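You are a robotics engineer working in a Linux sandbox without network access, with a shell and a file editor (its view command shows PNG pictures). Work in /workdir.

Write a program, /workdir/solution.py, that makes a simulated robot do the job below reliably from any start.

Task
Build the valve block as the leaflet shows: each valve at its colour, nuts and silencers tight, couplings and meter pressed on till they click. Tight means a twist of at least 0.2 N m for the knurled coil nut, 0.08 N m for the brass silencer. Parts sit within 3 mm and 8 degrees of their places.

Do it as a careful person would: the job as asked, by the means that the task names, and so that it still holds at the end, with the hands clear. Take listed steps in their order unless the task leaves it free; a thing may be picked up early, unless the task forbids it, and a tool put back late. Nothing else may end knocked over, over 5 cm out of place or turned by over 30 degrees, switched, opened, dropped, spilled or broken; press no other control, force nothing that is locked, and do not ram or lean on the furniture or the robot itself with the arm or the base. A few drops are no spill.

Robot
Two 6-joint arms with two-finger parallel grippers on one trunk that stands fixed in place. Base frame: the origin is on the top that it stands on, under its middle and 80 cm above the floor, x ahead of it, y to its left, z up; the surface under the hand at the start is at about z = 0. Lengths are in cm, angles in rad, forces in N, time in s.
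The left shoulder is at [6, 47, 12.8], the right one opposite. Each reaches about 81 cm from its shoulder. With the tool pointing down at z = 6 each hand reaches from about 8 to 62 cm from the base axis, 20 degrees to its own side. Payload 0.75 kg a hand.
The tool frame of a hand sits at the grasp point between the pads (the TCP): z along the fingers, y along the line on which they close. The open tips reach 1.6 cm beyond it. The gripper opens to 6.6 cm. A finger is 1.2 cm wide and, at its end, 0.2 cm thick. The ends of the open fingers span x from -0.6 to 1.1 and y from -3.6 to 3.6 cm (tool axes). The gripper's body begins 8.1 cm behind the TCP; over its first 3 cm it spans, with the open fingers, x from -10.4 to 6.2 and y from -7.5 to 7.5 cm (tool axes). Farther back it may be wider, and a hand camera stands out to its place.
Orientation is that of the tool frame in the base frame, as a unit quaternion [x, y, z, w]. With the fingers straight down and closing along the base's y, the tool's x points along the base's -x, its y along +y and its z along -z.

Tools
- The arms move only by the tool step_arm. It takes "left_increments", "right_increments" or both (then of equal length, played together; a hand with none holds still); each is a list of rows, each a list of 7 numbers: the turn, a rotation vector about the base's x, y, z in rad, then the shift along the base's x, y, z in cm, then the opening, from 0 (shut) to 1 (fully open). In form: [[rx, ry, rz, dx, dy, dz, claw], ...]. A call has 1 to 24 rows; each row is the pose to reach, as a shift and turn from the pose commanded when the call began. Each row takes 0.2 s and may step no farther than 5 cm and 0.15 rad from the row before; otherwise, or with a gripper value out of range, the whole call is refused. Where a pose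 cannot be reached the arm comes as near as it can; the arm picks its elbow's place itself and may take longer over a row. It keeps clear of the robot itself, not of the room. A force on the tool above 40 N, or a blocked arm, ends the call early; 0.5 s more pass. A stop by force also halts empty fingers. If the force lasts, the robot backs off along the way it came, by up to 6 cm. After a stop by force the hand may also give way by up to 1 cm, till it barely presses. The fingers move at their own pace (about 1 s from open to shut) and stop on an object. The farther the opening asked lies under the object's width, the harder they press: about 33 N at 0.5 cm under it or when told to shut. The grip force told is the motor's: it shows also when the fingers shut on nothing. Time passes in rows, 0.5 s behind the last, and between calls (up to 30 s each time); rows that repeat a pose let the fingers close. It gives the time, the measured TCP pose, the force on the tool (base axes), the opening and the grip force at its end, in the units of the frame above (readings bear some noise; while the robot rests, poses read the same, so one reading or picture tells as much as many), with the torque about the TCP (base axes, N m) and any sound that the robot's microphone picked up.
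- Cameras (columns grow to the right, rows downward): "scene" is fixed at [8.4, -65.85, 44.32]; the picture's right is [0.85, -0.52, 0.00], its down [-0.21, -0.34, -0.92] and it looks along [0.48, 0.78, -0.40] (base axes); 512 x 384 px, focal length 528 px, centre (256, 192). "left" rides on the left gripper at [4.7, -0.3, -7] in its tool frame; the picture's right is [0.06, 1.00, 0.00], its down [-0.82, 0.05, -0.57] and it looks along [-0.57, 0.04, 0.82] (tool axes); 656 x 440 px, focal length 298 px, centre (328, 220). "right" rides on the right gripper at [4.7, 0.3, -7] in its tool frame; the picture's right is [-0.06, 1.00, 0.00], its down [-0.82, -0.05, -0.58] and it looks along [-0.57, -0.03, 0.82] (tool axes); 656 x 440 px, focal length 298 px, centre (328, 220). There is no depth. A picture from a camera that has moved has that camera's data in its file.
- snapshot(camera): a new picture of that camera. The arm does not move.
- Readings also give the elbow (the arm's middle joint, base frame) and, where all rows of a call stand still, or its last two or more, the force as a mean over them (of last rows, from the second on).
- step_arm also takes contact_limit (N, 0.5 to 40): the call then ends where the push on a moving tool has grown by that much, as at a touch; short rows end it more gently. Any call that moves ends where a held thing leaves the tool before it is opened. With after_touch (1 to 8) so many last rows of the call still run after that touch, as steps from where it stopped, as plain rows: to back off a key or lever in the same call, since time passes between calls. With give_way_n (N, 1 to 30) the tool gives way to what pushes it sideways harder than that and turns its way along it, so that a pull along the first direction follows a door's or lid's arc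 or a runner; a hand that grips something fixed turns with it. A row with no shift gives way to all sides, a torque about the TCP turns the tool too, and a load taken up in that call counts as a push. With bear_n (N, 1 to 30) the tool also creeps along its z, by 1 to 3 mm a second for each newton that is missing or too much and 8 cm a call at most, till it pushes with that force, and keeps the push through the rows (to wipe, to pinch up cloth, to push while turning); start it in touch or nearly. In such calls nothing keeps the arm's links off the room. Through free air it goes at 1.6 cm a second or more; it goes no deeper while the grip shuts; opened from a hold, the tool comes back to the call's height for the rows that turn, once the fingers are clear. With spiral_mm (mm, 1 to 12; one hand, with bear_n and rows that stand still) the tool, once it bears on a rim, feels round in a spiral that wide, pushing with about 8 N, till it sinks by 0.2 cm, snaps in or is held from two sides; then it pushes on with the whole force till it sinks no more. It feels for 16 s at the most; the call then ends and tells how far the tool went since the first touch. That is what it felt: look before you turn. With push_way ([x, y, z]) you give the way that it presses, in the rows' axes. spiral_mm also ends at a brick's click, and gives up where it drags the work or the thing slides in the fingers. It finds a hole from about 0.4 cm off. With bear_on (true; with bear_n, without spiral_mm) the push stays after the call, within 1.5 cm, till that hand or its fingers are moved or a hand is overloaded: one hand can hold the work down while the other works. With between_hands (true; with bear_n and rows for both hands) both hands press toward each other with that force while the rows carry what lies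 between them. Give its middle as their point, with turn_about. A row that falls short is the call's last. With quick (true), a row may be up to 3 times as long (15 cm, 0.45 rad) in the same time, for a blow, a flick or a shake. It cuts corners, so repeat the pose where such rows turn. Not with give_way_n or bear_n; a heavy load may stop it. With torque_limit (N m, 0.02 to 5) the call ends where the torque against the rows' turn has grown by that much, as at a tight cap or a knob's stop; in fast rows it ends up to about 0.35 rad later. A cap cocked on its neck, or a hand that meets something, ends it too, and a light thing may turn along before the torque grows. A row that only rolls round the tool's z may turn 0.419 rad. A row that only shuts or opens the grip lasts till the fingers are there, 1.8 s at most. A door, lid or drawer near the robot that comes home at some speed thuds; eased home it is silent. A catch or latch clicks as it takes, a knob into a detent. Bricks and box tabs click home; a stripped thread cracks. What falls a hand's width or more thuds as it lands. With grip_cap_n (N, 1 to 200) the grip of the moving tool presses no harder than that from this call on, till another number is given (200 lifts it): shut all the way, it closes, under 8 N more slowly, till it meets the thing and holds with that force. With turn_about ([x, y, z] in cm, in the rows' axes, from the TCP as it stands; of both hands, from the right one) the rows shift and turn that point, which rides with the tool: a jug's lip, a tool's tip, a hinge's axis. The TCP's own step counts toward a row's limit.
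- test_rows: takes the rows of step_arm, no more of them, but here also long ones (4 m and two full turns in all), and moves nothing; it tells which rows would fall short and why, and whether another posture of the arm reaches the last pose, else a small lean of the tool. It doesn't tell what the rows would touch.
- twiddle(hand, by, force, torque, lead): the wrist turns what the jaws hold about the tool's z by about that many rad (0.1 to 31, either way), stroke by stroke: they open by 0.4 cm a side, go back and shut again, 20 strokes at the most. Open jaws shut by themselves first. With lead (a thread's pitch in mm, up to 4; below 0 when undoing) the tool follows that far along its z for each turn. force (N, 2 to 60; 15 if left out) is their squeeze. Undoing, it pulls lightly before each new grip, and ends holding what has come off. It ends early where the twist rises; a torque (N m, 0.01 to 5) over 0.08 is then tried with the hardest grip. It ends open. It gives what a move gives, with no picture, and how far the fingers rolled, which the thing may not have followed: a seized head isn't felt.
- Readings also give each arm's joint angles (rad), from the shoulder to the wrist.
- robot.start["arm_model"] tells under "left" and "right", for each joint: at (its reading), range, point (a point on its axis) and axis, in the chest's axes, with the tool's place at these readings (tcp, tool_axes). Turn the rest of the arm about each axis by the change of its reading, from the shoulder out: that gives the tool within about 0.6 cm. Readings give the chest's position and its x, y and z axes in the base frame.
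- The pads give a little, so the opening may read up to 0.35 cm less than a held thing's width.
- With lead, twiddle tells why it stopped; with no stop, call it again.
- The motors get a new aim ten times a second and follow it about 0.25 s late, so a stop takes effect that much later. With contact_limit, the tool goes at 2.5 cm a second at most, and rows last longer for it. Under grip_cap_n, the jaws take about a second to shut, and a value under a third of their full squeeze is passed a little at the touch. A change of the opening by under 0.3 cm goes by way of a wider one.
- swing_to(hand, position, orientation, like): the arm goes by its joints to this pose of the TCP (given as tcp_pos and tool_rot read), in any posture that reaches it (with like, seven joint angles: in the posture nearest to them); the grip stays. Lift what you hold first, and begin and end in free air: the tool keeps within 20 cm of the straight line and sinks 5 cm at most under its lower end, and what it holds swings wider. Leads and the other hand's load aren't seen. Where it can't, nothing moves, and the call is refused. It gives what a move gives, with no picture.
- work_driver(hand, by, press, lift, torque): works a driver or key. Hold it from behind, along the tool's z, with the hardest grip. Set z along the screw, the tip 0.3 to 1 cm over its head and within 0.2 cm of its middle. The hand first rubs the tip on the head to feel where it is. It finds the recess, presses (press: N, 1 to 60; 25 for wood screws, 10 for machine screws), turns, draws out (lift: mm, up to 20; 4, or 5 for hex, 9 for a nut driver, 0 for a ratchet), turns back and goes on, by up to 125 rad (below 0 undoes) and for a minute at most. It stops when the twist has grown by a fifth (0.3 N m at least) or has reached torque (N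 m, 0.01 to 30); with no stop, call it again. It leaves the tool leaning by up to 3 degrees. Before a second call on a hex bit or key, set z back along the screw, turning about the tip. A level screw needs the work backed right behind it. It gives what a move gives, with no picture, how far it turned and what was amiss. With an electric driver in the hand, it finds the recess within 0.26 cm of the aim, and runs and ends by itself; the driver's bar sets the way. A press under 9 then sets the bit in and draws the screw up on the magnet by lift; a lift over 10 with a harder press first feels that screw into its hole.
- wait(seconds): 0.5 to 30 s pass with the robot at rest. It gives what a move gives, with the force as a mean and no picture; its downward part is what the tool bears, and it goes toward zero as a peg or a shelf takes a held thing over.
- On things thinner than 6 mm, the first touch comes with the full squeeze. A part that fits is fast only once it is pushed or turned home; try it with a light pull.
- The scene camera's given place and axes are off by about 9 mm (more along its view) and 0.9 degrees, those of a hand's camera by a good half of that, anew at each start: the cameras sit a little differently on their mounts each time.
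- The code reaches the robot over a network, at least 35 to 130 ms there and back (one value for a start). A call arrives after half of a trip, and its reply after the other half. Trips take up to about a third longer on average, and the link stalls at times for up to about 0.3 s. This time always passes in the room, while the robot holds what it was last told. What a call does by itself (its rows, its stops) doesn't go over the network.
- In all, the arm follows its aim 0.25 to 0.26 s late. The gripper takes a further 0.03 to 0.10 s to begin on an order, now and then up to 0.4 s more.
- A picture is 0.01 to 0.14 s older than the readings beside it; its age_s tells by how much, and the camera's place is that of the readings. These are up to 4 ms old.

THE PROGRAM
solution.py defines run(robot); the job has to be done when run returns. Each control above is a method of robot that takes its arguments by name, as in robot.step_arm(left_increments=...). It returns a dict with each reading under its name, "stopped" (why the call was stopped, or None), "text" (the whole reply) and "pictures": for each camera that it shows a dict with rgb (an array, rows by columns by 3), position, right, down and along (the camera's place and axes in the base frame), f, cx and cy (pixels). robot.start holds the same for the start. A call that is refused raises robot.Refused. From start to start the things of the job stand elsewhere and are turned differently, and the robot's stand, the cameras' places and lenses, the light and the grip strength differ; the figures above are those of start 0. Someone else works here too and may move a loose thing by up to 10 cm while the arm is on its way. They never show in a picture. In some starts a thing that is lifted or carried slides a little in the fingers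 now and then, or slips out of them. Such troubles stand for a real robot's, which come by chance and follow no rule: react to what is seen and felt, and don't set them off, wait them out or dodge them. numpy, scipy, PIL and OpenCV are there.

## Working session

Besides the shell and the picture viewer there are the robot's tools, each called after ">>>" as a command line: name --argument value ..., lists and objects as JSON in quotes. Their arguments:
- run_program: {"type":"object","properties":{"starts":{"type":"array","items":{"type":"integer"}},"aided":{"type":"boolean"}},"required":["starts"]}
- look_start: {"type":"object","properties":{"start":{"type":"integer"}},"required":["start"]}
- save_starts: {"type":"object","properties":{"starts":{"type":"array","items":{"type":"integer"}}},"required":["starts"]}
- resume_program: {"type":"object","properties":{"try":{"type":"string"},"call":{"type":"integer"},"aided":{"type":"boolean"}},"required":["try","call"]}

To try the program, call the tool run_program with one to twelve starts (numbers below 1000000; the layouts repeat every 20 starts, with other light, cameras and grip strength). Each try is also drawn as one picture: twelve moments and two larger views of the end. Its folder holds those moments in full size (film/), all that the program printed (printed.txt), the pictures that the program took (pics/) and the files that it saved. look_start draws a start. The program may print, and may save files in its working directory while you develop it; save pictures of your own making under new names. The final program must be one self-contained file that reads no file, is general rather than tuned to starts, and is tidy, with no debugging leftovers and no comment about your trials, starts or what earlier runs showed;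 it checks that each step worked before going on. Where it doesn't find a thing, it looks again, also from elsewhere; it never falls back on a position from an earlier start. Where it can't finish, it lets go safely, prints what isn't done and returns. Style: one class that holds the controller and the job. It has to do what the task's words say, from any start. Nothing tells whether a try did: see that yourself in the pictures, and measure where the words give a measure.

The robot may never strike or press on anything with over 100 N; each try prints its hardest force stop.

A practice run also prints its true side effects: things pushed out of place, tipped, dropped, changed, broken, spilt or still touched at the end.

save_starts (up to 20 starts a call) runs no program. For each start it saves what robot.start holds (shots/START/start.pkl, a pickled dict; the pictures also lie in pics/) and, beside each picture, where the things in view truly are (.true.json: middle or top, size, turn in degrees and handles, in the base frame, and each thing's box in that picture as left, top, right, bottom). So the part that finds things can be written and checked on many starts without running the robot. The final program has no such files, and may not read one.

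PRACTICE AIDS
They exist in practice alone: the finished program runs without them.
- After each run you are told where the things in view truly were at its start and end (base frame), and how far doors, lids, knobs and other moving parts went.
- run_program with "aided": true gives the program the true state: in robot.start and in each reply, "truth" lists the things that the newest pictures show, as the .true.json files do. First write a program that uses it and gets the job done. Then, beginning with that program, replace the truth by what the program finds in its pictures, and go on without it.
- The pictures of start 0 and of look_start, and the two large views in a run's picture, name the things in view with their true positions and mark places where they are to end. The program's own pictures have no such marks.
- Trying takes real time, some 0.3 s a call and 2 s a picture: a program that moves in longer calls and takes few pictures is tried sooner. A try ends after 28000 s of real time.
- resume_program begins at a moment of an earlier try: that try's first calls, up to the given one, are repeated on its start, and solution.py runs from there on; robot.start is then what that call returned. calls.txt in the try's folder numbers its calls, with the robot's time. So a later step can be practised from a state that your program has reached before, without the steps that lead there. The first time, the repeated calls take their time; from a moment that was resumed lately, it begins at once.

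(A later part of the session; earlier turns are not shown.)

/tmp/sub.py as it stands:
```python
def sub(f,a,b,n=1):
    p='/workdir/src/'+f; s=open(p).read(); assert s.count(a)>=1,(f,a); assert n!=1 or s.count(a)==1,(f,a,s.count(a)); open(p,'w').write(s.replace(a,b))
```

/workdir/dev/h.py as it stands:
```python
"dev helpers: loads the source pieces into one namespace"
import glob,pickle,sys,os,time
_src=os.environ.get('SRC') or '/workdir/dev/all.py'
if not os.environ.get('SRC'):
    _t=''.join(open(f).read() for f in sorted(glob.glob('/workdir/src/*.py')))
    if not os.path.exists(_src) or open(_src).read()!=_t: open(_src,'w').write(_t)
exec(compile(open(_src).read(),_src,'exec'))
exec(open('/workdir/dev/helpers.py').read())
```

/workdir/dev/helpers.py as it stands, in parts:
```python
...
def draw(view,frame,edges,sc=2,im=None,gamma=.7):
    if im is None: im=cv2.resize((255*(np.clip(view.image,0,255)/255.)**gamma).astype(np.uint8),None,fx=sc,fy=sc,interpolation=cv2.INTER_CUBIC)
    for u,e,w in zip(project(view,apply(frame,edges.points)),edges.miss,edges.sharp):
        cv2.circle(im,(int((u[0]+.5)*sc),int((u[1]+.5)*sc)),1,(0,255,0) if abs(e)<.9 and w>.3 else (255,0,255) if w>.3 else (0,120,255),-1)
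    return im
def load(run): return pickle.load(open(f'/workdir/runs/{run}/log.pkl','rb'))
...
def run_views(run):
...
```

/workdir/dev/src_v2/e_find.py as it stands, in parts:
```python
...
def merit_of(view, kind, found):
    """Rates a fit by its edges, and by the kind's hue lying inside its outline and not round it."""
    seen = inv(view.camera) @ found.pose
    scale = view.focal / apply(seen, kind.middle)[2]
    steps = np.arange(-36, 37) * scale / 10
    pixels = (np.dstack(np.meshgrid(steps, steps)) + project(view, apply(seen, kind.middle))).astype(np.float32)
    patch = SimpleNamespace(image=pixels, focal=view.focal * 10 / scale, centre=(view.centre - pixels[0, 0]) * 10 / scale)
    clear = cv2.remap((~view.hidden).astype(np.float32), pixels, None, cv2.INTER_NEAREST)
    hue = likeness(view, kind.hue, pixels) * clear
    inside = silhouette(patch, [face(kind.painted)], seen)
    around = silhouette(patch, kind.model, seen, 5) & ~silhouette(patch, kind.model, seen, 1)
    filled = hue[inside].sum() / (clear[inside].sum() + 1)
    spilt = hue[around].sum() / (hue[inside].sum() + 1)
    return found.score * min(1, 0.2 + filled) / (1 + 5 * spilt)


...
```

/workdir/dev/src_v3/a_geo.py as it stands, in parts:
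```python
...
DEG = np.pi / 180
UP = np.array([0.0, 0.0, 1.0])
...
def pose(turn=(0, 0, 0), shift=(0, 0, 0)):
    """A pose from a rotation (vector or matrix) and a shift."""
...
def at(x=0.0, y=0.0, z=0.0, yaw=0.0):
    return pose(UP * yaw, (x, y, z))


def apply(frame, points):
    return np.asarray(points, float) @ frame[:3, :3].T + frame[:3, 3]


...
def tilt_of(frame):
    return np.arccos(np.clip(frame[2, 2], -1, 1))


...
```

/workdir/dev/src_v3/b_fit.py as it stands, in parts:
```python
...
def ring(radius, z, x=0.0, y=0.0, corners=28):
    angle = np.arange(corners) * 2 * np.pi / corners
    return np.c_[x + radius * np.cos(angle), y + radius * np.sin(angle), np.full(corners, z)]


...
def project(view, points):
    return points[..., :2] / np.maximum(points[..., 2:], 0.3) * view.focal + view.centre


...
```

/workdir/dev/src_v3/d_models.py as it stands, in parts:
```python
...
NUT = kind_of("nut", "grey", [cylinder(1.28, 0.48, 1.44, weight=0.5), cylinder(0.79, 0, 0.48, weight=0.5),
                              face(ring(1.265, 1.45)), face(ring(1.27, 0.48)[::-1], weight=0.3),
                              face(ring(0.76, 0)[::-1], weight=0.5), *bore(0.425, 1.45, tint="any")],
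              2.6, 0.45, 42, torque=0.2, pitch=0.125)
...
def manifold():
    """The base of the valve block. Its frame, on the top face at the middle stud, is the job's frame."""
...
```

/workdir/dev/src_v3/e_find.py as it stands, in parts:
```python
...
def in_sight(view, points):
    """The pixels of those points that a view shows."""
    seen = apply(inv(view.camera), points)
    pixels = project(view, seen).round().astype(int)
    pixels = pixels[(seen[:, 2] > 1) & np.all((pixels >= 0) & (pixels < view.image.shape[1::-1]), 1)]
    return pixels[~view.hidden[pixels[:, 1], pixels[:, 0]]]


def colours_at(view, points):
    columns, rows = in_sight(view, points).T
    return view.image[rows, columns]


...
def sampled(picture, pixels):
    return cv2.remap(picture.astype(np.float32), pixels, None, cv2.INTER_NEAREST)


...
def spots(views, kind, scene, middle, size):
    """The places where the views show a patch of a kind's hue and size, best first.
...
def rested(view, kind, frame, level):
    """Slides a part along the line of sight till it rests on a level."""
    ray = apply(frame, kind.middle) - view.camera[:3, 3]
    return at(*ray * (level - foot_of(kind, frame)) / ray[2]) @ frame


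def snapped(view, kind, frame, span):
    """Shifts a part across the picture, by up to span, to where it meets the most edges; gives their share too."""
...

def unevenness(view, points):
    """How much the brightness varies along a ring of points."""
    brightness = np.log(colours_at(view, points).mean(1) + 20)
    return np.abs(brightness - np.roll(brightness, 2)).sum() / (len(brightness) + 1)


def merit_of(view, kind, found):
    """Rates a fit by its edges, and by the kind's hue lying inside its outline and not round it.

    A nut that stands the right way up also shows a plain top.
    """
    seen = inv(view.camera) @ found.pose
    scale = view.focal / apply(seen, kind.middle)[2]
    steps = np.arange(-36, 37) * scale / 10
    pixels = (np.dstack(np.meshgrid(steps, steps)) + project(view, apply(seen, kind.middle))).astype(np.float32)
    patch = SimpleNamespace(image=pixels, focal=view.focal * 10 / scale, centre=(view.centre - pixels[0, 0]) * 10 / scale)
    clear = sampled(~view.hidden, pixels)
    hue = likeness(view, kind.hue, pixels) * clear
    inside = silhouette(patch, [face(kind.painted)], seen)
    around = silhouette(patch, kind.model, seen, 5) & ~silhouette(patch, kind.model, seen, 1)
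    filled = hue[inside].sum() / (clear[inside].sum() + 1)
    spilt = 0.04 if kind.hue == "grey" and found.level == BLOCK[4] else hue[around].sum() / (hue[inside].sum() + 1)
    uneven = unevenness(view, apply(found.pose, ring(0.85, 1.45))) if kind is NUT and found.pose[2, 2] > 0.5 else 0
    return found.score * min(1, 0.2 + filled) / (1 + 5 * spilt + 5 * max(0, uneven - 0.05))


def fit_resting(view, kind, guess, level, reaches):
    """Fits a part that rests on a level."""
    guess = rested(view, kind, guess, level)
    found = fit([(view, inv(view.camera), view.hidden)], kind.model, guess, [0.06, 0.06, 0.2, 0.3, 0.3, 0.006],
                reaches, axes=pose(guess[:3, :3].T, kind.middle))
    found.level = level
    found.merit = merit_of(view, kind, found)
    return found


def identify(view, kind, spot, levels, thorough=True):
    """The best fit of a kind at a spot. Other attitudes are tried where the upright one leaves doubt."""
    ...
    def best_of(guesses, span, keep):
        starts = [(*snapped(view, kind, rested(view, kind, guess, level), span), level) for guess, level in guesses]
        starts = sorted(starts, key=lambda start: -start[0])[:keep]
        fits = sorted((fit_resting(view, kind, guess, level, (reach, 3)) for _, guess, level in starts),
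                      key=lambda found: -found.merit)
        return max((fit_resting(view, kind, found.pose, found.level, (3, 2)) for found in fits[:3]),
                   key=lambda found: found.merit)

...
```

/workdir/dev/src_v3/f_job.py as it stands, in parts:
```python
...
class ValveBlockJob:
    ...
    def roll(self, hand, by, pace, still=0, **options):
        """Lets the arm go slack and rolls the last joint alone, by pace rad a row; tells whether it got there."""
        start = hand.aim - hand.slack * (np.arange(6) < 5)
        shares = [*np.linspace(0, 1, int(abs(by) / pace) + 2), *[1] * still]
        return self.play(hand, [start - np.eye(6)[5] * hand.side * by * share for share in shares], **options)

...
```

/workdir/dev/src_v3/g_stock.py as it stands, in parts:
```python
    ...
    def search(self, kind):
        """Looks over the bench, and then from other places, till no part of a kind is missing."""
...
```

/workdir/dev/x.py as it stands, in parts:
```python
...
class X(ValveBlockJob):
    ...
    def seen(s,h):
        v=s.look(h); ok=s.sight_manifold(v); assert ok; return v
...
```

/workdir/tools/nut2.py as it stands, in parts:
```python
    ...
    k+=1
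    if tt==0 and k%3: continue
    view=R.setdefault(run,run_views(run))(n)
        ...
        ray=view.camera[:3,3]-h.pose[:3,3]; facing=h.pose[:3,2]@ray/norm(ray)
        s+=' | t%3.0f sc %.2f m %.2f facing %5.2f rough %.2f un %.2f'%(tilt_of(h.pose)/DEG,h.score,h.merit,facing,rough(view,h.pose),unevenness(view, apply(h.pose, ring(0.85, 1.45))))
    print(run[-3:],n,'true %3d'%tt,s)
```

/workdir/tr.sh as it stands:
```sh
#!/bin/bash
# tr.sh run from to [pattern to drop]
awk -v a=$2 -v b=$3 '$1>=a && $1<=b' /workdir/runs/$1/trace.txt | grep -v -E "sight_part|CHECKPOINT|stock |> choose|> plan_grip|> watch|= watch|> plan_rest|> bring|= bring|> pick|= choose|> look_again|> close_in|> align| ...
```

```bash
cd /workdir; cp -r src dev/src_v4; python - <<'E'
exec(open('/tmp/sub.py').read())
sub('e_find.py','''def unevenness(view, points):
    """How much the brightness varies along a ring of points."""
    brightness = np.log(colours_at(view, points).mean(1) + 20)
    return np.abs(brightness - np.roll(brightness, 2)).sum() / (len(brightness) + 1)
''','''def collar_on_top(view, seen):
    """How clearly a nut shows a step on the face that should be its plain top; seen is its pose in the camera."""
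    if seen[:3, 2] @ seen[:3, 3] > -0.45 * norm(seen[:3, 3]):
        return 0
    pixels = project(view, apply(seen, [ring(radius, 1.45) for radius in np.linspace(0.65, 1.1, 6)])).astype(np.float32)
    brightness = np.log(cv2.remap(view.image, pixels, None, cv2.INTER_LINEAR).mean(2) + 20)
    return max(0, np.median(np.ptp(brightness, axis=0) * sampled(~view.hidden, pixels).all(0)) - 0.12)
''')
sub('e_find.py','''    """Rates a fit by its edges, and by the kind's hue lying inside its outline and not round it.

    A nut that stands the right way up also shows a plain top.
    """''','''    """Rates a fit by its edges, and by the kind's hue lying inside its outline and not round it."""''')
sub('e_find.py','''    uneven = unevenness(view, apply(found.pose, ring(0.85, 1.45))) if kind is NUT and found.pose[2, 2] > 0.5 else 0
    return found.score * min(1, 0.2 + filled) / (1 + 5 * spilt + 5 * max(0, uneven - 0.05))''','''    inverted = collar_on_top(view, seen) if kind is NUT else 0
    return found.score * min(1, 0.2 + filled) / (1 + 5 * spilt + 4 * inverted)''')
E
sed -i 's/,unevenness(view, apply(h.pose, ring(0.85, 1.45))))/,0)/; s/if tt==0 and k%3: continue/if tt==0 and k%9: continue/' tools/nut2.py; python tools/nut2.py | cut -c1-75
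cat > /tmp/far.py <<'E'
exec(open('/workdir/dev/h.py').read())
out=[]
for d in sorted(glob.glob('runs/018_*')):
    run=d.split('/')[-1]; G=run_views(run); M=G.meta; base=[m for m in M.values() if 'calibrate' not in m['tag']][0]['base']
    for n in [n for n,m in M.items() if 'calibrate' in m['tag']][-8:]:
        v=G(n)
        for t in v.truth or []:
            if 'nut' in t['name'] and t['tilt']==0:
                c=apply(v.base,t['centre'])
                if len(in_sight(v,c+ring(1.7,0,corners=8)))<8 or norm(c-v.camera[:3,3])>33: continue
                sp=spots([v],NUT,manifold(),c,[8,8])
                if not len(sp): continue
                sp=min(sp,key=lambda s:norm((s-c)[:2]))
                f=identify(v,NUT,sp,[-2.2],False)
                if f.score>.6: out.append((round(norm(c-v.camera[:3,3])),round(float(collar_on_top(v,inv(v.camera)@f.pose)),2)))
print(len(out),[o for o in out if o[1]>0])
E
python /tmp/far.py
```

```text
200 143 true   0  | t  4 sc 0.88 m 0.83 facing  0.96 rough 0.06 un 0.00 | t
203 156 true  53  | t 56 sc 0.70 m 0.68 facing  0.12 rough 0.26 un 0.00 | t
210 173 true  90  | t 88 sc 0.68 m 0.56 facing -0.18 rough 0.19 un 0.00 | t
210 175 true  90  | t 90 sc 0.70 m 0.60 facing -0.16 rough 0.17 un 0.00 | t
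212 232 true   0  | t  3 sc 0.84 m 0.84 facing  0.97 rough 0.02 un 0.00 | t
213 137 true  90  | t 91 sc 0.73 m 0.64 facing  0.00 rough 0.11 un 0.00 | t
300 358 true   0  | t  3 sc 0.88 m 0.84 facing  0.96 rough 0.04 un 0.00 | t
303 313 true   0  | t  3 sc 0.82 m 0.82 facing  0.91 rough 0.03 un 0.00 | t
303 668 true  48  | t 58 sc 0.60 m 0.53 facing  0.11 rough 0.12 un 0.00 | t
305 639 true   0  | t  3 sc 0.83 m 0.79 facing  0.90 rough 0.02 un 0.00 | t
306 714 true  13  | t  8 sc 0.83 m 0.83 facing  0.96 rough 0.04 un 0.00 | t
308 577 true  13  | t  9 sc 0.86 m 0.85 facing  0.95 rough 0.02 un 0.00 | t
308 590 true   0  | t  3 sc 0.86 m 0.86 facing  0.97 rough 0.02 un 0.00 | t
310 740 true  90  | t  7 sc 0.59 m 0.46 facing  0.71 rough 0.15 un 0.00 | t
310 757 true 180  | t178 sc 0.63 m 0.63 facing -0.96 rough 0.37 un 0.00 | t
310 759 true 180  | t180 sc 0.66 m 0.57 facing -0.90 rough 0.36 un 0.00 | t
310 778 true 180  | t178 sc 0.71 m 0.71 facing -0.98 rough 0.36 un 0.00 | t
310 780 true 180  | t179 sc 0.55 m 0.55 facing -0.90 rough 0.36 un 0.00 | t
310 798 true  90  | t 90 sc 0.66 m 0.61 facing  0.11 rough 0.16 un 0.00 | t
310 800 true  90  | t 89 sc 0.76 m 0.57 facing  0.33 rough 0.24 un 0.00 | t
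310 1016 true  90  | t 88 sc 0.60 m 0.43 facing -0.75 rough 0.34 un 0.00 | 
310 1032 true 180  | t179 sc 0.69 m 0.69 facing -0.96 rough 0.40 un 0.00 | 
313 476 true   0  | t  3 sc 0.91 m 0.89 facing  0.96 rough 0.03 un 0.00 | t
313 694 true  90  | t 90 sc 0.67 m 0.57 facing -0.84 rough 0.32 un 0.00 | t
313 732 true  90  | t 10 sc 0.47 m 0.37 facing  0.57 rough 0.16 un 0.00 | t
313 734 true  90  | t 89 sc 0.73 m 0.55 facing -0.55 rough 0.14 un 0.00 | t
313 736 true  90  | t 90 sc 0.76 m 0.63 facing -0.09 rough 0.17 un 0.00 | t
315 580 true   0  | t  2 sc 0.79 m 0.79 facing  0.95 rough 0.02 un 0.00 | t
315 760 true  45  | t 46 sc 0.79 m 0.59 facing  0.32 rough 0.03 un 0.00 | t
3 []
```

```bash
cd /workdir; python - <<'E'
exec(open('/tmp/sub.py').read())
sub('e_find.py','''    inverted = collar_on_top(view, seen) if kind is NUT else 0
    return found.score * min(1, 0.2 + filled) / (1 + 5 * spilt + 4 * inverted)''','''    return found.score * min(1, 0.2 + filled) / (1 + 5 * spilt + 4 * found.inverted)''')
sub('e_find.py','''    found.level = level
''','''    found.level = level
    found.inverted = collar_on_top(view, inv(view.camera) @ found.pose) if kind is NUT else 0
''')
sub('e_find.py','''        fits = sorted((fit_resting(view, kind, guess, level, (reach, 3)) for _, guess, level in starts),
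                      key=lambda found: -found.merit)
''','''        fits = [fit_resting(view, kind, guess, level, (reach, 3)) for _, guess, level in starts]
        fits += [fit_resting(view, kind, found.pose @ pose((np.pi, 0, 0), UP * 1.92), found.level, (reach, 3))
                 for found in fits if found.inverted > 0.05]
        fits.sort(key=lambda found: -found.merit)
''')
E
sed -i 's/if tt==0 and k%9: continue/if tt<40: continue/' tools/nut2.py; python tools/nut2.py | cut -c1-65
sed -i "s/\[n for n,m in M.items() if 'calibrate' in m\['tag'\]\]\[-8:\]/[n for n,m in M.items() if 'calibrate' not in m['tag']][:70:4]/" /tmp/far.py; python /tmp/far.py
```

```text
203 156 true  53  | t 56 sc 0.70 m 0.68 facing  0.12 rough 0.26 u
210 173 true  90  | t 88 sc 0.68 m 0.56 facing -0.18 rough 0.19 u
210 175 true  90  | t 90 sc 0.70 m 0.60 facing -0.16 rough 0.17 u
213 137 true  90  | t 91 sc 0.73 m 0.64 facing  0.00 rough 0.11 u
303 668 true  48  | t 58 sc 0.60 m 0.53 facing  0.11 rough 0.12 u
310 740 true  90  | t  7 sc 0.59 m 0.46 facing  0.71 rough 0.15 u
310 757 true 180  | t179 sc 0.62 m 0.62 facing -0.96 rough 0.36 u
310 759 true 180  | t180 sc 0.65 m 0.57 facing -0.90 rough 0.38 u
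310 778 true 180  | t178 sc 0.71 m 0.71 facing -0.98 rough 0.39 u
310 780 true 180  | t179 sc 0.55 m 0.55 facing -0.89 rough 0.34 u
310 798 true  90  | t 90 sc 0.66 m 0.61 facing  0.11 rough 0.16 u
310 800 true  90  | t 89 sc 0.76 m 0.57 facing  0.33 rough 0.24 u
310 1016 true  90  | t 88 sc 0.61 m 0.44 facing -0.75 rough 0.31 
310 1032 true 180  | t180 sc 0.69 m 0.69 facing -0.96 rough 0.35 
313 694 true  90  | t 90 sc 0.67 m 0.57 facing -0.84 rough 0.32 u
313 732 true  90  | t 90 sc 0.73 m 0.59 facing -0.87 rough 0.38 u
313 734 true  90  | t 87 sc 0.73 m 0.55 facing -0.54 rough 0.14 u
313 736 true  90  | t 90 sc 0.76 m 0.63 facing -0.09 rough 0.17 u
315 760 true  45  | t 46 sc 0.79 m 0.59 facing  0.32 rough 0.03 u
17 []
```

```bash
cd /workdir; cat > /tmp/z.py <<'E'
exec(open('/workdir/dev/h.py').read())
D=[d for d in pickle.load(open('/tmp/nuts.pkl','rb')) if (d[0][-3:],d[1]) in(('310',740),('310',1016),('313',694))]
ims=[]
for run,n,c,tt,foot in D:
    view=run_views(run)(n); level=min((-2.2,-3.1,-4.5,0,-1.5),key=lambda l:abs(l-foot))
    sp=min(spots([view],NUT,manifold(),c,[9,9]),key=lambda s:norm((s-c)[:2]))
    ray=view.camera[:3,3]-c
    best=None
    for yaw in np.arange(0,360,10)*DEG:
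        g=at(*c,yaw)@pose((0,90*DEG,0))@at(z=-.96)
        f=fit_resting(view,NUT,snapped(view,NUT,rested(view,NUT,g,level),.6)[1],level,(6,3,2))
        if best is None or f.merit>best.merit: best=f
    f=identify(view,NUT,sp,[level]); col=[]
    for h in(best,f):
        print(n,h.score,h.merit,h.inverted,tilt_of(h.pose)/DEG,h.pose[:3,2]@ray/norm(ray))
        im=draw(view,inv(view.camera)@h.pose,h.edges[0],5); p=(project(view,apply(inv(view.camera),c))*5).astype(int)
        col.append(im[p[1]-200:p[1]+200,p[0]-200:p[0]+200])
    ims.append(np.vstack(col))
cv2.imwrite('/tmp/a.png',np.hstack(ims)[...,::-1])
E
python /tmp/z.py
```

```text
740 0.5418404503446498 0.4071336389666018 0 85.75068144938874 -0.5835081438028825
740 0.5932269362069537 0.46247410306214143 0.0018783882 6.643052547821763 0.6865697083763269
1016 0.618468433317021 0.4424795971497422 0 89.11560365109708 -0.7788076910045322
1016 0.6112012064041139 0.43659585450362176 0 88.08368189935102 -0.7672574201042399
694 0.6557679985923189 0.5644228576232284 0 89.09083877475774 -0.8268035085977761
694 0.6660077007983589 0.5718889446580331 0 90.15948072670682 -0.8367317357057549
```

View /tmp/a.png

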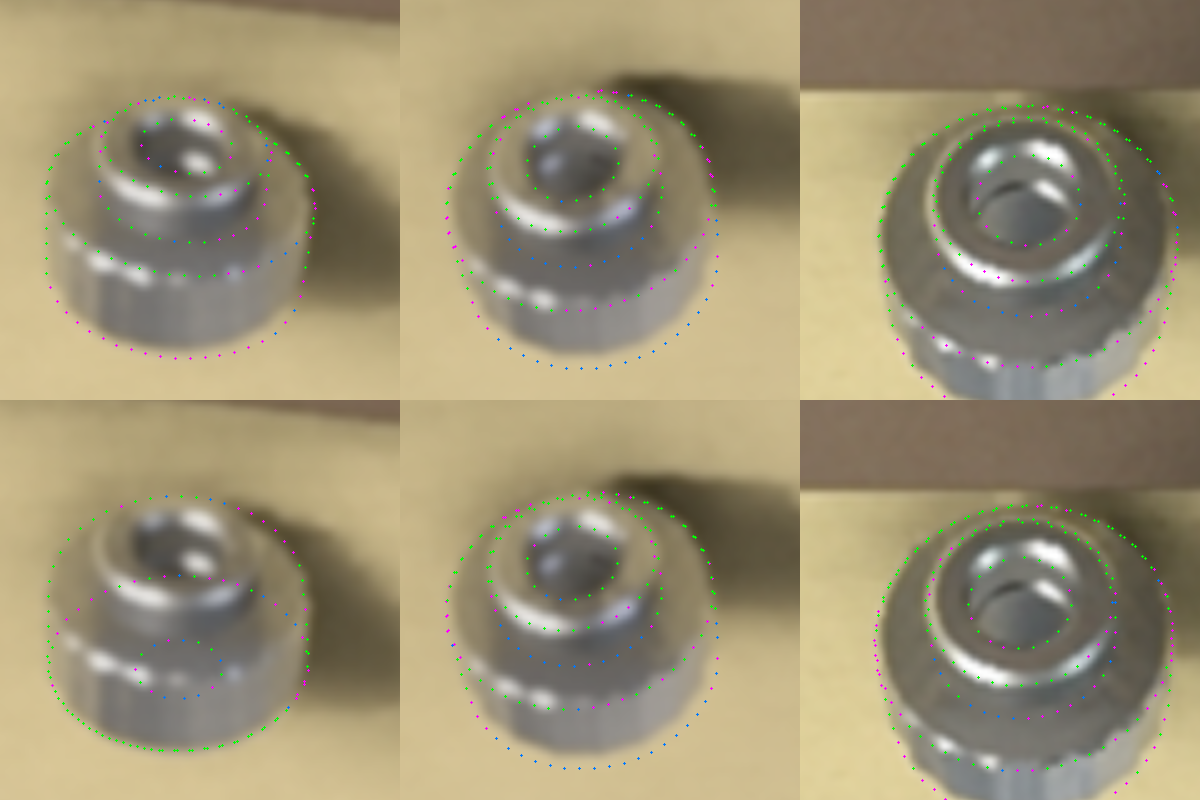

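```bash
cd /workdir; python - <<'E'
exec(open('/tmp/sub.py').read())
sub('e_find.py','np.median(np.ptp(brightness, axis=0) * sampled(~view.hidden, pixels).all(0)) - 0.12)','np.quantile(np.ptp(brightness, axis=0) * sampled(~view.hidden, pixels).all(0), 0.7) - 0.14)')
E
cat > tools/nut3.py <<'E'
exec(open('/workdir/dev/h.py').read())
D=pickle.load(open('/tmp/nuts.pkl','rb')); R={}; ok=[]
for k,(run,n,c,tt,foot) in enumerate(D):
    if tt==0 and k%2: continue
    view=R.setdefault(run,run_views(run))(n)
    level=min((-2.2,-3.1,-4.5,0,-1.5),key=lambda l:abs(l-foot))
    sp=min(spots([view],NUT,manifold(),c,[9,9]),key=lambda s:norm((s-c)[:2]))
    f=identify(view,NUT,sp,[level])
    if tt==0 and tilt_of(f.pose)<10*DEG and not f.inverted: ok.append(n); continue
    print(run[-3:],n,'true %3d t%3.0f sc %.2f m %.2f inv %.2f'%(tt,tilt_of(f.pose)/DEG,f.score,f.merit,f.inverted))
print(len(ok))
E
python tools/nut3.py; python /tmp/far.py
```

```text
203 156 true  53 t 56 sc 0.70 m 0.68 inv 0.00
210 173 true  90 t 88 sc 0.68 m 0.56 inv 0.00
210 175 true  90 t 90 sc 0.70 m 0.60 inv 0.00
213 137 true  90 t 91 sc 0.73 m 0.64 inv 0.00
303 668 true  48 t 58 sc 0.60 m 0.53 inv 0.00
306 714 true  13 t  8 sc 0.83 m 0.83 inv 0.00
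308 577 true  13 t  9 sc 0.86 m 0.85 inv 0.00
310 740 true  90 t177 sc 0.50 m 0.40 inv 0.00
310 757 true 180 t179 sc 0.62 m 0.62 inv 0.00
310 759 true 180 t180 sc 0.65 m 0.57 inv 0.00
310 778 true 180 t178 sc 0.72 m 0.72 inv 0.00
310 780 true 180 t179 sc 0.55 m 0.55 inv 0.00
310 798 true  90 t 90 sc 0.66 m 0.61 inv 0.00
310 800 true  90 t 89 sc 0.76 m 0.57 inv 0.00
310 1016 true  90 t 88 sc 0.61 m 0.44 inv 0.00
310 1032 true 180 t180 sc 0.69 m 0.69 inv 0.00
313 694 true  90 t 90 sc 0.67 m 0.57 inv 0.00
313 732 true  90 t 90 sc 0.73 m 0.59 inv 0.00
313 734 true  90 t 87 sc 0.73 m 0.55 inv 0.00
313 736 true  90 t 90 sc 0.76 m 0.63 inv 0.00
315 760 true  45 t 46 sc 0.79 m 0.59 inv 0.00
35
17 [(32, 0.05), (31, 0.02)]
```

```bash
cd /workdir; a=$(grep -m1 "> screw_home" runs/018_start300/trace.txt | awk '{print $1}'); ./tr.sh 018_start300 $a $((a+75)) "note|= close_in|> regrip" | cut -c1-175 | head -90
```

```text
 378 491.6 held <-0.13 -0.01 2.01 y-15 t0.0> part at <0.01 5.97 6.57 y15 t0.3> drift [0.01 0.01 0.01] TRUE [35.0, 11.0, 11.8] y39.0 t0 foot 6.50
 378 491.6 = feel_for_peg True 
 378 491.6 = start_on_peg True 
 378 491.6 > screw_home left nut@(0, 6.0, 5.8)
 379 495.3 step l 14 {'torque_limit': 0.15000000000000002} <0.11 5.84 8.48 y148 t1.0> F [4.5, -5.3, 5.0] Mz 0.04 w 2.44 q6 -2.84/-2.85 
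 379 495.3 > wind_back left nut@(0, 6.0, 5.8) 6.50
 380 496.3 step l 1 <-0.12 6.00 8.17 y147 t1.6> F [2.8, -2.1, 1.4] Mz -0.02 w 4.03 q6 -2.84/-2.85 
 381 499.9 step l 15 <-0.38 6.42 7.17 y113 t3.1> F [-5.2, 6.6, -2.5] Mz 0.01 w 4.03 q6 2.85/2.85 
 382 500.8 step l 1 <-0.16 6.07 7.29 y113 t1.6> F [3.1, -5.2, -3.3] Mz 0.02 w 4.03 q6 2.84/2.83 
 383 501.5 step l 1 <-0.14 6.04 8.12 y113 t0.6> F [1.8, -3.1, -3.0] Mz 0.0 w 4.03 q6 2.84/2.83 
 384 502.3 step l 1 <0.02 5.97 8.60 y113 t0.3> F [6.6, -8.7, -1.0] Mz 0.01 w 4.03 q6 2.84/2.83 
 386 503.6 step l 1 <0.01 5.95 8.62 y113 t0.4> F [0.6, -1.7, 0.0] Mz -0.05 w 2.41 q6 2.84/2.83 
 387 508.2 step l 20 {'torque_limit': 0.15000000000000002} <0.07 5.95 8.57 y149 t0.5> F [-1.8, 2.2, 0.1] Mz 0.06 w 2.41 q6 -2.83/-2.85 
 387 508.2 > wind_back left nut@(0, 6.0, 5.8) 6.38
 388 509.1 step l 1 <0.11 5.92 8.68 y148 t0.2> F [-2.9, 3.8, -3.3] Mz -0.02 w 4.03 q6 -2.84/-2.85 
 389 512.7 step l 15 <0.15 5.99 8.63 y114 t0.3> F [-1.0, 1.6, -2.2] Mz 0.04 w 4.03 q6 2.85/2.85 
 390 513.5 step l 1 <0.10 5.90 8.42 y115 t0.4> F [5.2, -5.6, 2.6] Mz 0.0 w 4.03 q6 2.86/2.85 
 391 514.3 step l 1 <0.02 6.03 8.42 y115 t0.1> F [0.1, 0.5, -1.0] Mz 0.0 w 4.03 q6 2.86/2.85 
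 393 515.5 step l 1 <-0.02 6.01 8.42 y115 t0.1> F [2.2, -3.5, 1.4] Mz 0.01 w 2.44 q6 2.86/2.85 
 394 518.4 step l 21 {'torque_limit': 0.15000000000000002} <-0.04 6.09 8.35 y23 t1.3> F [-3.2, 4.4, -0.3] Mz -0.02 w 2.44 q6 1.26/1.26 row 8 : the torque grew by the amount as
 394 518.4 > tighten left 0.20
 395 520.2 step l 6 <-0.05 6.09 8.35 y19 t1.3> F [-2.2, 2.1, -0.4] Mz 0.05 w 2.44 q6 1.18/1.17 
 396 522.0 step l 6 <-0.04 6.10 8.34 y13 t1.3> F [-2.1, 2.3, -0.6] Mz 0.03 w 2.44 q6 1.09/1.08 
 396 522.0 = tighten False 
 397 527.1 step l 15 {'torque_limit': 0.15000000000000002} <0.03 6.01 8.28 y149 t1.8> F [4.7, -6.2, 3.5] Mz 0.03 w 2.41 q6 -2.82/-2.85 
 397 527.1 > wind_back left nut@(0, 6.0, 5.8) 6.27
 398 528.1 step l 1 <-0.08 5.90 8.30 y148 t1.8> F [0.4, -0.2, -0.9] Mz 0.03 w 4.03 q6 -2.83/-2.85 
 399 531.7 step l 15 <-0.12 6.11 7.50 y114 t2.0> F [-2.4, 2.9, -2.5] Mz 0.01 w 4.03 q6 2.86/2.85 
 400 532.6 step l 1 <0.01 5.97 7.90 y114 t1.0> F [7.3, -10.8, 0.0] Mz 0.01 w 4.03 q6 2.86/2.84 
 401 533.4 step l 1 <-0.00 5.91 8.11 y114 t0.1> F [8.0, -11.4, 0.6] Mz 0.0 w 4.03 q6 2.85/2.83 
 402 534.1 step l 1 <-0.04 5.96 8.25 y114 t0.1> F [8.4, -9.4, 0.1] Mz 0.03 w 4.03 q6 2.85/2.83 
 404 535.2 step l 1 <-0.04 5.96 8.25 y114 t0.3> F [7.4, -9.5, 0.6] Mz 0.0 w 2.44 q6 2.85/2.83 
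 405 541.0 step l 20 {'torque_limit': 0.15000000000000002} <-0.07 6.05 8.16 y149 t1.0> F [4.7, -5.8, -0.3] Mz 0.02 w 2.41 q6 -2.83/-2.85 
 405 541.0 > wind_back left nut@(0, 6.0, 5.8) 6.16
 406 542.0 step l 1 <0.02 6.00 8.16 y149 t1.0> F [5.8, -7.1, 1.0] Mz 0.02 w 4.03 q6 -2.84/-2.85 
 407 545.5 step l 15 <-0.05 6.21 7.93 y115 t0.7> F [0.2, 0.7, -1.5] Mz -0.02 w 4.03 q6 2.86/2.85 
 408 546.3 step l 1 <-0.13 6.02 8.23 y115 t0.3> F [1.8, -2.1, -4.8] Mz 0.02 w 4.03 q6 2.87/2.86 
 410 547.4 step l 1 <-0.04 6.00 8.49 y116 t0.3> F [-0.2, -1.2, -0.6] Mz 0.01 w 2.44 q6 2.88/2.86 
 411 552.6 step l 21 {'torque_limit': 0.15000000000000002} <0.00 5.98 8.44 y149 t0.9> F [4.8, -6.6, 0.3] Mz 0.01 w 2.41 q6 -2.83/-2.85 
 411 552.6 > wind_back left nut@(0, 6.0, 5.8) 6.04
 412 553.5 step l 1 <0.02 6.00 8.45 y149 t0.8> F [2.9, -4.3, 0.0] Mz 0.04 w 4.03 q6 -2.83/-2.85 
 413 557.1 step l 15 <0.10 6.04 8.28 y115 t0.2> F [-3.1, 3.7, -3.3] Mz 0.03 w 4.03 q6 2.86/2.85 
 414 557.9 step l 1 <0.11 6.00 8.17 y115 t0.4> F [3.5, -4.6, 1.5] Mz 0.01 w 4.03 q6 2.86/2.85 
 416 558.8 step l 1 <-0.01 6.07 8.02 y115 t0.2> F [7.9, -10.3, 0.4] Mz 0.04 w 4.03 q6 2.87/2.85 
 418 560.0 step l 1 <-0.09 6.04 8.02 y115 t0.3> F [8.0, -9.8, 1.1] Mz 0.0 w 2.44 q6 2.87/2.85 
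 419 566.4 step l 21 {'torque_limit': 0.15000000000000002} <-0.17 6.12 7.94 y149 t0.7> F [5.3, -7.0, 2.4] Mz 0.07 w 2.41 q6 -2.82/-2.85 
 419 566.4 > wind_back left nut@(0, 6.0, 5.8) 5.93
 420 567.8 step l 1 <0.04 5.97 7.96 y148 t0.7> F [-0.7, 0.4, -2.6] Mz 0.0 w 4.03 q6 -2.83/-2.85 
 421 571.5 step l 15 <-0.01 6.11 7.81 y115 t0.3> F [-0.2, 1.0, -3.0] Mz 0.0 w 4.03 q6 2.86/2.85 
 423 572.6 step l 1 <-0.10 6.10 7.83 y115 t0.4> F [-2.1, 3.5, 0.5] Mz -0.01 w 2.44 q6 2.87/2.85 
 424 574.4 step l 24 {'torque_limit': 0.15000000000000002} <-0.08 6.12 7.82 y95 t0.3> F [-0.3, 1.2, 0.4] Mz -0.04 w 2.44 q6 2.52/2.52 row 4 : the torque grew by the amount ask
 424 574.4 > tighten left 0.20
 425 576.1 step l 6 <-0.07 6.13 7.82 y90 t0.3> F [0.4, -0.4, -0.1] Mz 0.05 w 2.44 q6 2.44/2.43 
 426 577.9 step l 6 <-0.06 6.13 7.81 y85 t0.2> F [0.1, 0.9, 0.9] Mz 0.08 w 2.44 q6 2.35/2.34 
 427 579.7 step l 6 <-0.06 6.15 7.81 y80 t0.2> F [-1.5, 2.1, 0.2] Mz 0.08 w 2.44 q6 2.26/2.25 
 428 581.5 step l 6 <-0.04 6.15 7.82 y75 t0.4> F [0.2, 0.7, 0.2] Mz 0.06 w 2.44 q6 2.17/2.16 
 429 583.2 step l 6 <-0.04 6.16 7.81 y70 t0.7> F [1.8, -2.5, 1.1] Mz 0.04 w 2.44 q6 2.08/2.07 
 429 583.2 = tighten False 
 430 591.8 step l 24 {'torque_limit': 0.15000000000000002} <-0.09 6.04 7.73 y172 t1.8> F [3.2, -5.5, 6.8] Mz 0.2 w 2.44 q6 -2.42/-2.46 
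 431 592.8 step l 2 {'torque_limit': 0.15000000000000002} <-0.06 6.06 7.71 y151 t1.1> F [3.7, -5.7, 5.9] Mz 0.36 w 2.44 q6 -2.79/-2.85 
 431 592.8 > wind_back left nut@(0, 6.0, 5.8) 5.82
 432 593.8 step l 1 <-0.04 6.01 7.71 y148 t1.1> F [-0.6, 2.3, -1.4] Mz 0.01 w 4.03 q6 -2.83/-2.85 
 433 597.3 step l 15 <0.00 6.10 6.76 y114 t1.5> F [5.0, -5.2, -1.0] Mz 0.05 w 4.03 q6 2.85/2.85 
 434 598.1 step l 1 <-0.04 6.08 7.18 y115 t0.6> F [7.8, -9.6, -0.4] Mz 0.03 w 4.03 q6 2.86/2.85 
 435 598.9 step l 1 <-0.12 6.19 7.41 y115 t0.8> F [2.9, -2.1, -5.5] Mz 0.06 w 4.03 q6 2.86/2.85 
 436 599.7 step l 1 <-0.11 6.05 7.72 y114 t0.2> F [3.7, -2.7, -2.6] Mz 0.04 w 4.03 q6 2.86/2.84 
 438 601.0 step l 1 <-0.06 6.05 7.74 y114 t0.1> F [2.7, -4.4, -0.8] Mz 0.01 w 2.48 q6 2.85/2.84 
 439 605.9 step l 24 {'torque_limit': 0.15000000000000002} <-0.01 6.71 8.05 y-32 t2.4> F [-0.2, -0.3, 0.7] Mz -0.02 w 0.0 q6 0.28/0.28 row 16 : the held thing left the tool
 439 605.9 ! screw_home Setback('it slipped out of the fingers')
 439 605.9 PRINT nut: it slipped out of the fingers
 439 605.9 > let_go nut@(0, 6.0, 5.8) True
 440 607.2 step l 3 <0.00 6.71 8.05 y-32 t2.3> F [-1.4, 1.1, -0.8] Mz -0.03 w 1.52 q6 0.28/0.28 
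 441 609.4 step l 8 <0.02 6.58 13.21 y-32 t2.5> F [0.6, -1.4, -4.4] Mz -0.01 w 1.52 q6 0.29/0.29 
 441 609.4 > return_to nut@(0, 6.0, 5.8)
 442 611.2 step l 6 <0.02 5.98 10.48 y-0 t0.8> F [1.1, -1.2, 2.6] Mz 0.02 w 4.0 q6 0.87/0.87 
 444 613.2 step l 2 <-0.03 6.06 10.22 y0 t0.4> F [-6.9, 8.3, -2.4] Mz -0.03 w 4.0 q6 0.81/0.79 
 444 613.2 > inspect left nut@(0, 6.0, 5.8)
 445 613.2 = inspect <-0.00 5.99 5.89 y-0 t0.0> 
 445 613.2 = return_to (left, <-0.00 5.99 5.89 y-0 t0.0>) [1.1s]
 446 614.2 step l 1 <0.05 5.87 10.02 y0 t0.1> F [-0.3, 0.0, 2.6] Mz -0.02 w 4.0 q6 0.80/0.78 
 447 615.4 step l 3 <0.05 6.05 7.83 y0 t0.1> F [-0.1, -0.8, 3.4] Mz 0.0 w 4.0 q6 0.80/0.78 
 449 616.6 step l 1 <-0.04 5.99 7.58 y0 t0.4> F [0.9, -1.5, 3.2] Mz 0.1 w 2.48 q6 0.80/0.78 
 449 616.6 > screw_home left nut@(0, 6.0, 5.8)
 450 619.2 step l 20 {'torque_limit': 0.15000000000000002} <0.52 7.15 7.61 y-78 t2.3> F [-0.6, 0.7, -1.0] Mz 0.01 w 0.0 q6 -0.60/-0.60 row 10 : the held thing left the tool
 450 619.2 ! screw_home Setback('it slipped out of the fingers')
 450 619.2 PRINT nut: it slipped out of the fingers
 450 619.2 > let_go nut@(0, 6.0, 5.8) True
 451 620.6 step l 3 <0.52 7.16 7.62 y-78 t2.3> F [-2.4, 3.3, -0.7] Mz 0.01 w 1.52 q6 -0.60/-0.60 
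 452 622.8 step l 8 <0.66 6.99 12.71 y-78 t2.4> F [2.0, -1.8, -4.3] Mz -0.02 w 1.52 q6 -0.60/-0.59 
 452 622.8 > return_to nut@(0, 6.0, 5.8)
```

```bash
cd /workdir; cat > tools/tq.py <<'E'
import re,glob,collections,sys
for batch in sys.argv[1:]:
    C=collections.Counter()
    for f in sorted(glob.glob(f'runs/{batch}_*/trace.txt')):
        L=[l for l in open(f) if ' step ' in l]
        for i,l in enumerate(L):
            if 'torque_limit' not in l: continue
            q=lambda l:[float(x) for x in re.search(r'q6 (\S+)/(\S+)',l).groups()]
            mz=lambda l:float(re.search(r'Mz (\S+)',l).group(1))
            rows=int(re.search(r'step \w (\d+)',l).group(1)); a0=q(L[i-1])[1]; side=1 if 'step l' in l else -1
            span=2.85+side*a0; stop='torque grew' in l; left='left the tool' in l
            if stop:
                nxt=max(mz(x) for x in L[i+1:i+3]); kind='true stop' if nxt>.1 else 'false stop'
            else: kind='missed' if left or mz(l)>.2 else 'free'
            C['long' if span>3.14 and rows>10 else 'short',kind]+=1
    print(batch,sorted(C.items()))
E
python tools/tq.py 016 017 018; grep -n "def roll" -A6 dev/src_v2/f_job.py dev/src_v1/f_job.py 2>/dev/null | head -30
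```

```text
016 [(('short', 'false stop'), 4), (('short', 'free'), 7)]
017 [(('long', 'false stop'), 1), (('long', 'free'), 53), (('long', 'missed'), 3), (('long', 'true stop'), 15), (('short', 'false stop'), 1), (('short', 'free'), 33), (('short', 'missed'), 3), (('short', 'true stop'), 3)]
018 [(('long', 'false stop'), 30), (('long', 'free'), 268), (('long', 'missed'), 139), (('long', 'true stop'), 21), (('short', 'false stop'), 1), (('short', 'free'), 161), (('short', 'missed'), 103), (('short', 'true stop'), 9)]
dev/src_v2/f_job.py:217:    def rolled(hand):
dev/src_v2/f_job.py-218-        """How far the last joint is told to roll, clockwise as seen from behind the hand."""
dev/src_v2/f_job.py-219-        return -hand.side * hand.aim[5]
dev/src_v2/f_job.py-220-
dev/src_v2/f_job.py:221:    def roll(self, hand, by, pace, still=0, **options):
dev/src_v2/f_job.py-222-        """Rolls the last joint alone, by pace rad a row; tells whether it got there."""
dev/src_v2/f_job.py-223-        shares = [*np.linspace(0, 1, int(abs(by) / pace) + 2)[1:], *[1] * still]
dev/src_v2/f_job.py-224-        return self.play(hand, [hand.aim - np.eye(6)[5] * hand.side * by * share for share in shares], **options)
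dev/src_v2/f_job.py-225-
dev/src_v2/f_job.py-226-    # ------------------------------------------------------------ seeing
dev/src_v2/f_job.py-227-
--
dev/src_v1/f_job.py:212:    def roll(self, hand, to, pace, **options):
dev/src_v1/f_job.py-213-        """Turns the last joint alone to a reading, by pace rad a row; tells whether it got there."""
dev/src_v1/f_job.py-214-        change = np.eye(6)[5] * (to - hand.aim[5])
dev/src_v1/f_job.py-215-        shares = np.linspace(0, 1, int(abs(change[5]) / pace) + 2)[1:]
dev/src_v1/f_job.py-216-        return self.play(hand, [hand.aim + share * change for share in shares], **options)
dev/src_v1/f_job.py-217-
dev/src_v1/f_job.py-218-    # ------------------------------------------------------------ seeing
```

```bash
cd /workdir; cat > tools/wb.py <<'E'
import re,glob,sys,numpy as np
np.set_printoptions(precision=2,suppress=True,linewidth=200)
for batch in sys.argv[1:]:
    D=[];S=[];N=[]
    for f in sorted(glob.glob(f'runs/{batch}_*/trace.txt')):
        A=open(f).read().split('\n')
        P=lambda l:np.array([float(x) for x in re.search(r'<(\S+) (\S+) (\S+)',l).groups()])
        F=lambda l:np.array(eval(re.search(r'F (\[.*?\])',l).group(1)))
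        last=None
        for i,l in enumerate(A):
            if ' step ' in l:
                if 'torque_limit' in l and 'row' not in l and last and int(re.search(r'step \w (\d+)',l).group(1))>17: S.append(np.r_[P(l)-P(last),F(l)])
                last=l
            if '> wind_back' in l and 'nut' in l:
                st=[x for x in A[i:i+40] if ' step ' in x]
                if len(st)>2:
                    D.append(np.r_[P(st[0])-P(last),P(st[1])-P(st[0])]); N.append(next((k for k,x in enumerate(st) if 'torque_limit' in x),9))
    D=np.array(D);S=np.array(S); print(batch,len(D),'open',D[:,:3].mean(0),D[:,:3].std(0),'roll back',D[:,3:].mean(0),D[:,3:].std(0),'dz quantiles',np.quantile(D[:,5],[0,.05,.25,.5,.75,.95,1]),'calls',np.mean(N))
    print('   stroke',len(S),S.mean(0),S.std(0))
E
python tools/wb.py 017 018
```

```text
017 45 open [0.04 0.02 0.05] [0.15 0.1  0.12] roll back [0.01 0.04 0.04] [0.17 0.2  0.43] dz quantiles [-1.04 -0.65 -0.23  0.04  0.37  0.75  0.83] calls 6.711111111111111
   stroke 51 [-0.02 -0.09 -0.04 -1.08 -0.52  0.19] [0.18 0.2  0.1  3.61 5.29 4.71]
018 264 open [ 0.04 -0.06  0.02] [0.22 0.28 0.11] roll back [0.03 0.02 0.06] [0.14 0.17 0.53] dz quantiles [-1.57 -0.83 -0.27  0.03  0.42  0.9   1.46] calls 5.943181818181818
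   stroke 267 [ 0.01 -0.06 -0.05 -0.77 -1.19 -0.78] [0.24 0.15 0.1  4.21 5.93 4.1 ]
```

```bash
cd /workdir; cat tools/feel.py; python tools/feel.py 018 | cut -c1-170 | tail -70
```

```text
import re,glob,sys,numpy as np
pat=re.compile(r'step (.) (\d+) (\{.*?\})? ?<(\S+) (\S+) (\S+) y(\S+) t(\S+)> F \[(\S+), (\S+), (\S+)\]')
rows={}
for r in sorted(glob.glob('/workdir/runs/'+sys.argv[1]+'*')):
    L=open(r+'/trace.txt').read().split('\n'); last=None; P=None
    for i,l in enumerate(L):
        m=pat.search(l)
        if m: last=np.array([float(m[k]) for k in (4,5,6)])
        m=re.search(r'part at <(\S+) (\S+) (\S+) ',l)
        if m: P=np.array([float(m[k]) for k in (1,2,3)])
        if '> feel_for_peg' in l:
            kind=l.split()[5][:4]; kind=kind if kind[:3] not in('blu','red','yel') else 'valv'; g=re.search(r'<(\S+) (\S+) (\S+) ',l); G=np.array([float(g[k]) for k in (1,2,3)])
            m=pat.search(L[i+1]); 
            if not m: continue
            d=np.array([float(m[k]) for k in (4,5,6)])-last; j=i+1; sp=False
            while 'feel_for_peg' not in L[j] and j<len(L)-1: sp|='spiral' in L[j]; j+=1
            rows.setdefault(kind,[]).append((np.hypot(*(P-G)[:2]),np.hypot(*d[:2]),d[2],float(m[11]),sp,'True' in L[j],r[-3:]+':'+l.split()[0]))
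for k,v in rows.items():
    a=np.array([x[:6] for x in v],float); print(k,len(v),'err %.2f sway med %.2f max %.2f dz %.2f'%(a[:,0].mean(),np.median(a[:,1]),a[:,1].max(),a[:,2].mean()),'spiral',int(a[:,4].sum()),'ok',int(a[:,5].sum()))
    print('   ',*[f"{x[6]}(e{x[0]:.2f} s{x[1]:.2f} z{x[2]:.1f} F{x[3]:.0f}{'' if x[5] else ' NO'})" for x in v if x[4] or not x[5]][:14])
gask 36 err 0.07 sway med 0.09 max 0.29 dz -0.95 spiral 7 ok 36
    300:104(e0.11 s0.29 z-0.5 F8) 306:159(e0.05 s0.07 z-0.5 F2) 306:256(e0.07 s0.11 z-0.3 F3) 310:118(e0.09 s0.09 z-0.3 F10) 310:231(e0.07 s0.01 z-0.3 F16) 312:105(e0.06 
valv 36 err 0.07 sway med 0.09 max 0.37 dz -0.94 spiral 4 ok 36
    300:197(e0.09 s0.37 z-0.3 F8) 311:405(e0.10 s0.28 z-0.2 F16) 312:218(e0.08 s0.09 z-0.3 F18) 319:224(e0.04 s0.27 z-0.2 F17)
coil 36 err 0.07 sway med 0.10 max 0.39 dz -0.87 spiral 7 ok 36
    300:326(e0.10 s0.23 z-0.6 F2) 303:216(e0.06 s0.39 z-0.5 F12) 306:412(e0.04 s0.08 z0.0 F8) 308:325(e0.06 s0.27 z-0.2 F15) 312:286(e0.05 s0.15 z-0.3 F5) 312:332(e0.04 s
nut@ 35 err 0.07 sway med 0.11 max 0.44 dz -0.66 spiral 11 ok 34
    300:585(e0.14 s0.07 z-0.1 F9) 302:539(e0.05 s0.08 z-0.3 F6) 303:348(e0.01 s0.40 z-0.2 F12) 305:526(e0.02 s0.02 z-0.0 F10) 305:676(e0.06 s0.21 z-0.3 F10 NO) 305:687(e0
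coup 26 err 0.07 sway med 0.11 max 0.68 dz -0.78 spiral 10 ok 25
    302:1041(e0.04 s0.10 z-0.2 F16) 303:962(e0.04 s0.46 z-0.2 F12) 306:1041(e0.08 s0.22 z-0.4 F11) 308:1122(e0.12 s0.24 z-0.6 F13) 310:1181(e0.07 s0.68 z-0.4 F10 NO) 310:
sile 13 err 0.07 sway med 0.10 max 0.56 dz -0.72 spiral 4 ok 13
    302:1111(e0.05 s0.04 z-0.6 F17) 302:1306(e0.06 s0.32 z-0.3 F19) 308:1293(e0.04 s0.08 z-0.4 F21) 312:713(e0.04 s0.28 z-0.3 F19)
mete 1 err 0.11 sway med 0.41 max 0.41 dz -0.47 spiral 1 ok 1
    311:1296(e0.11 s0.41 z-0.5 F13)
```

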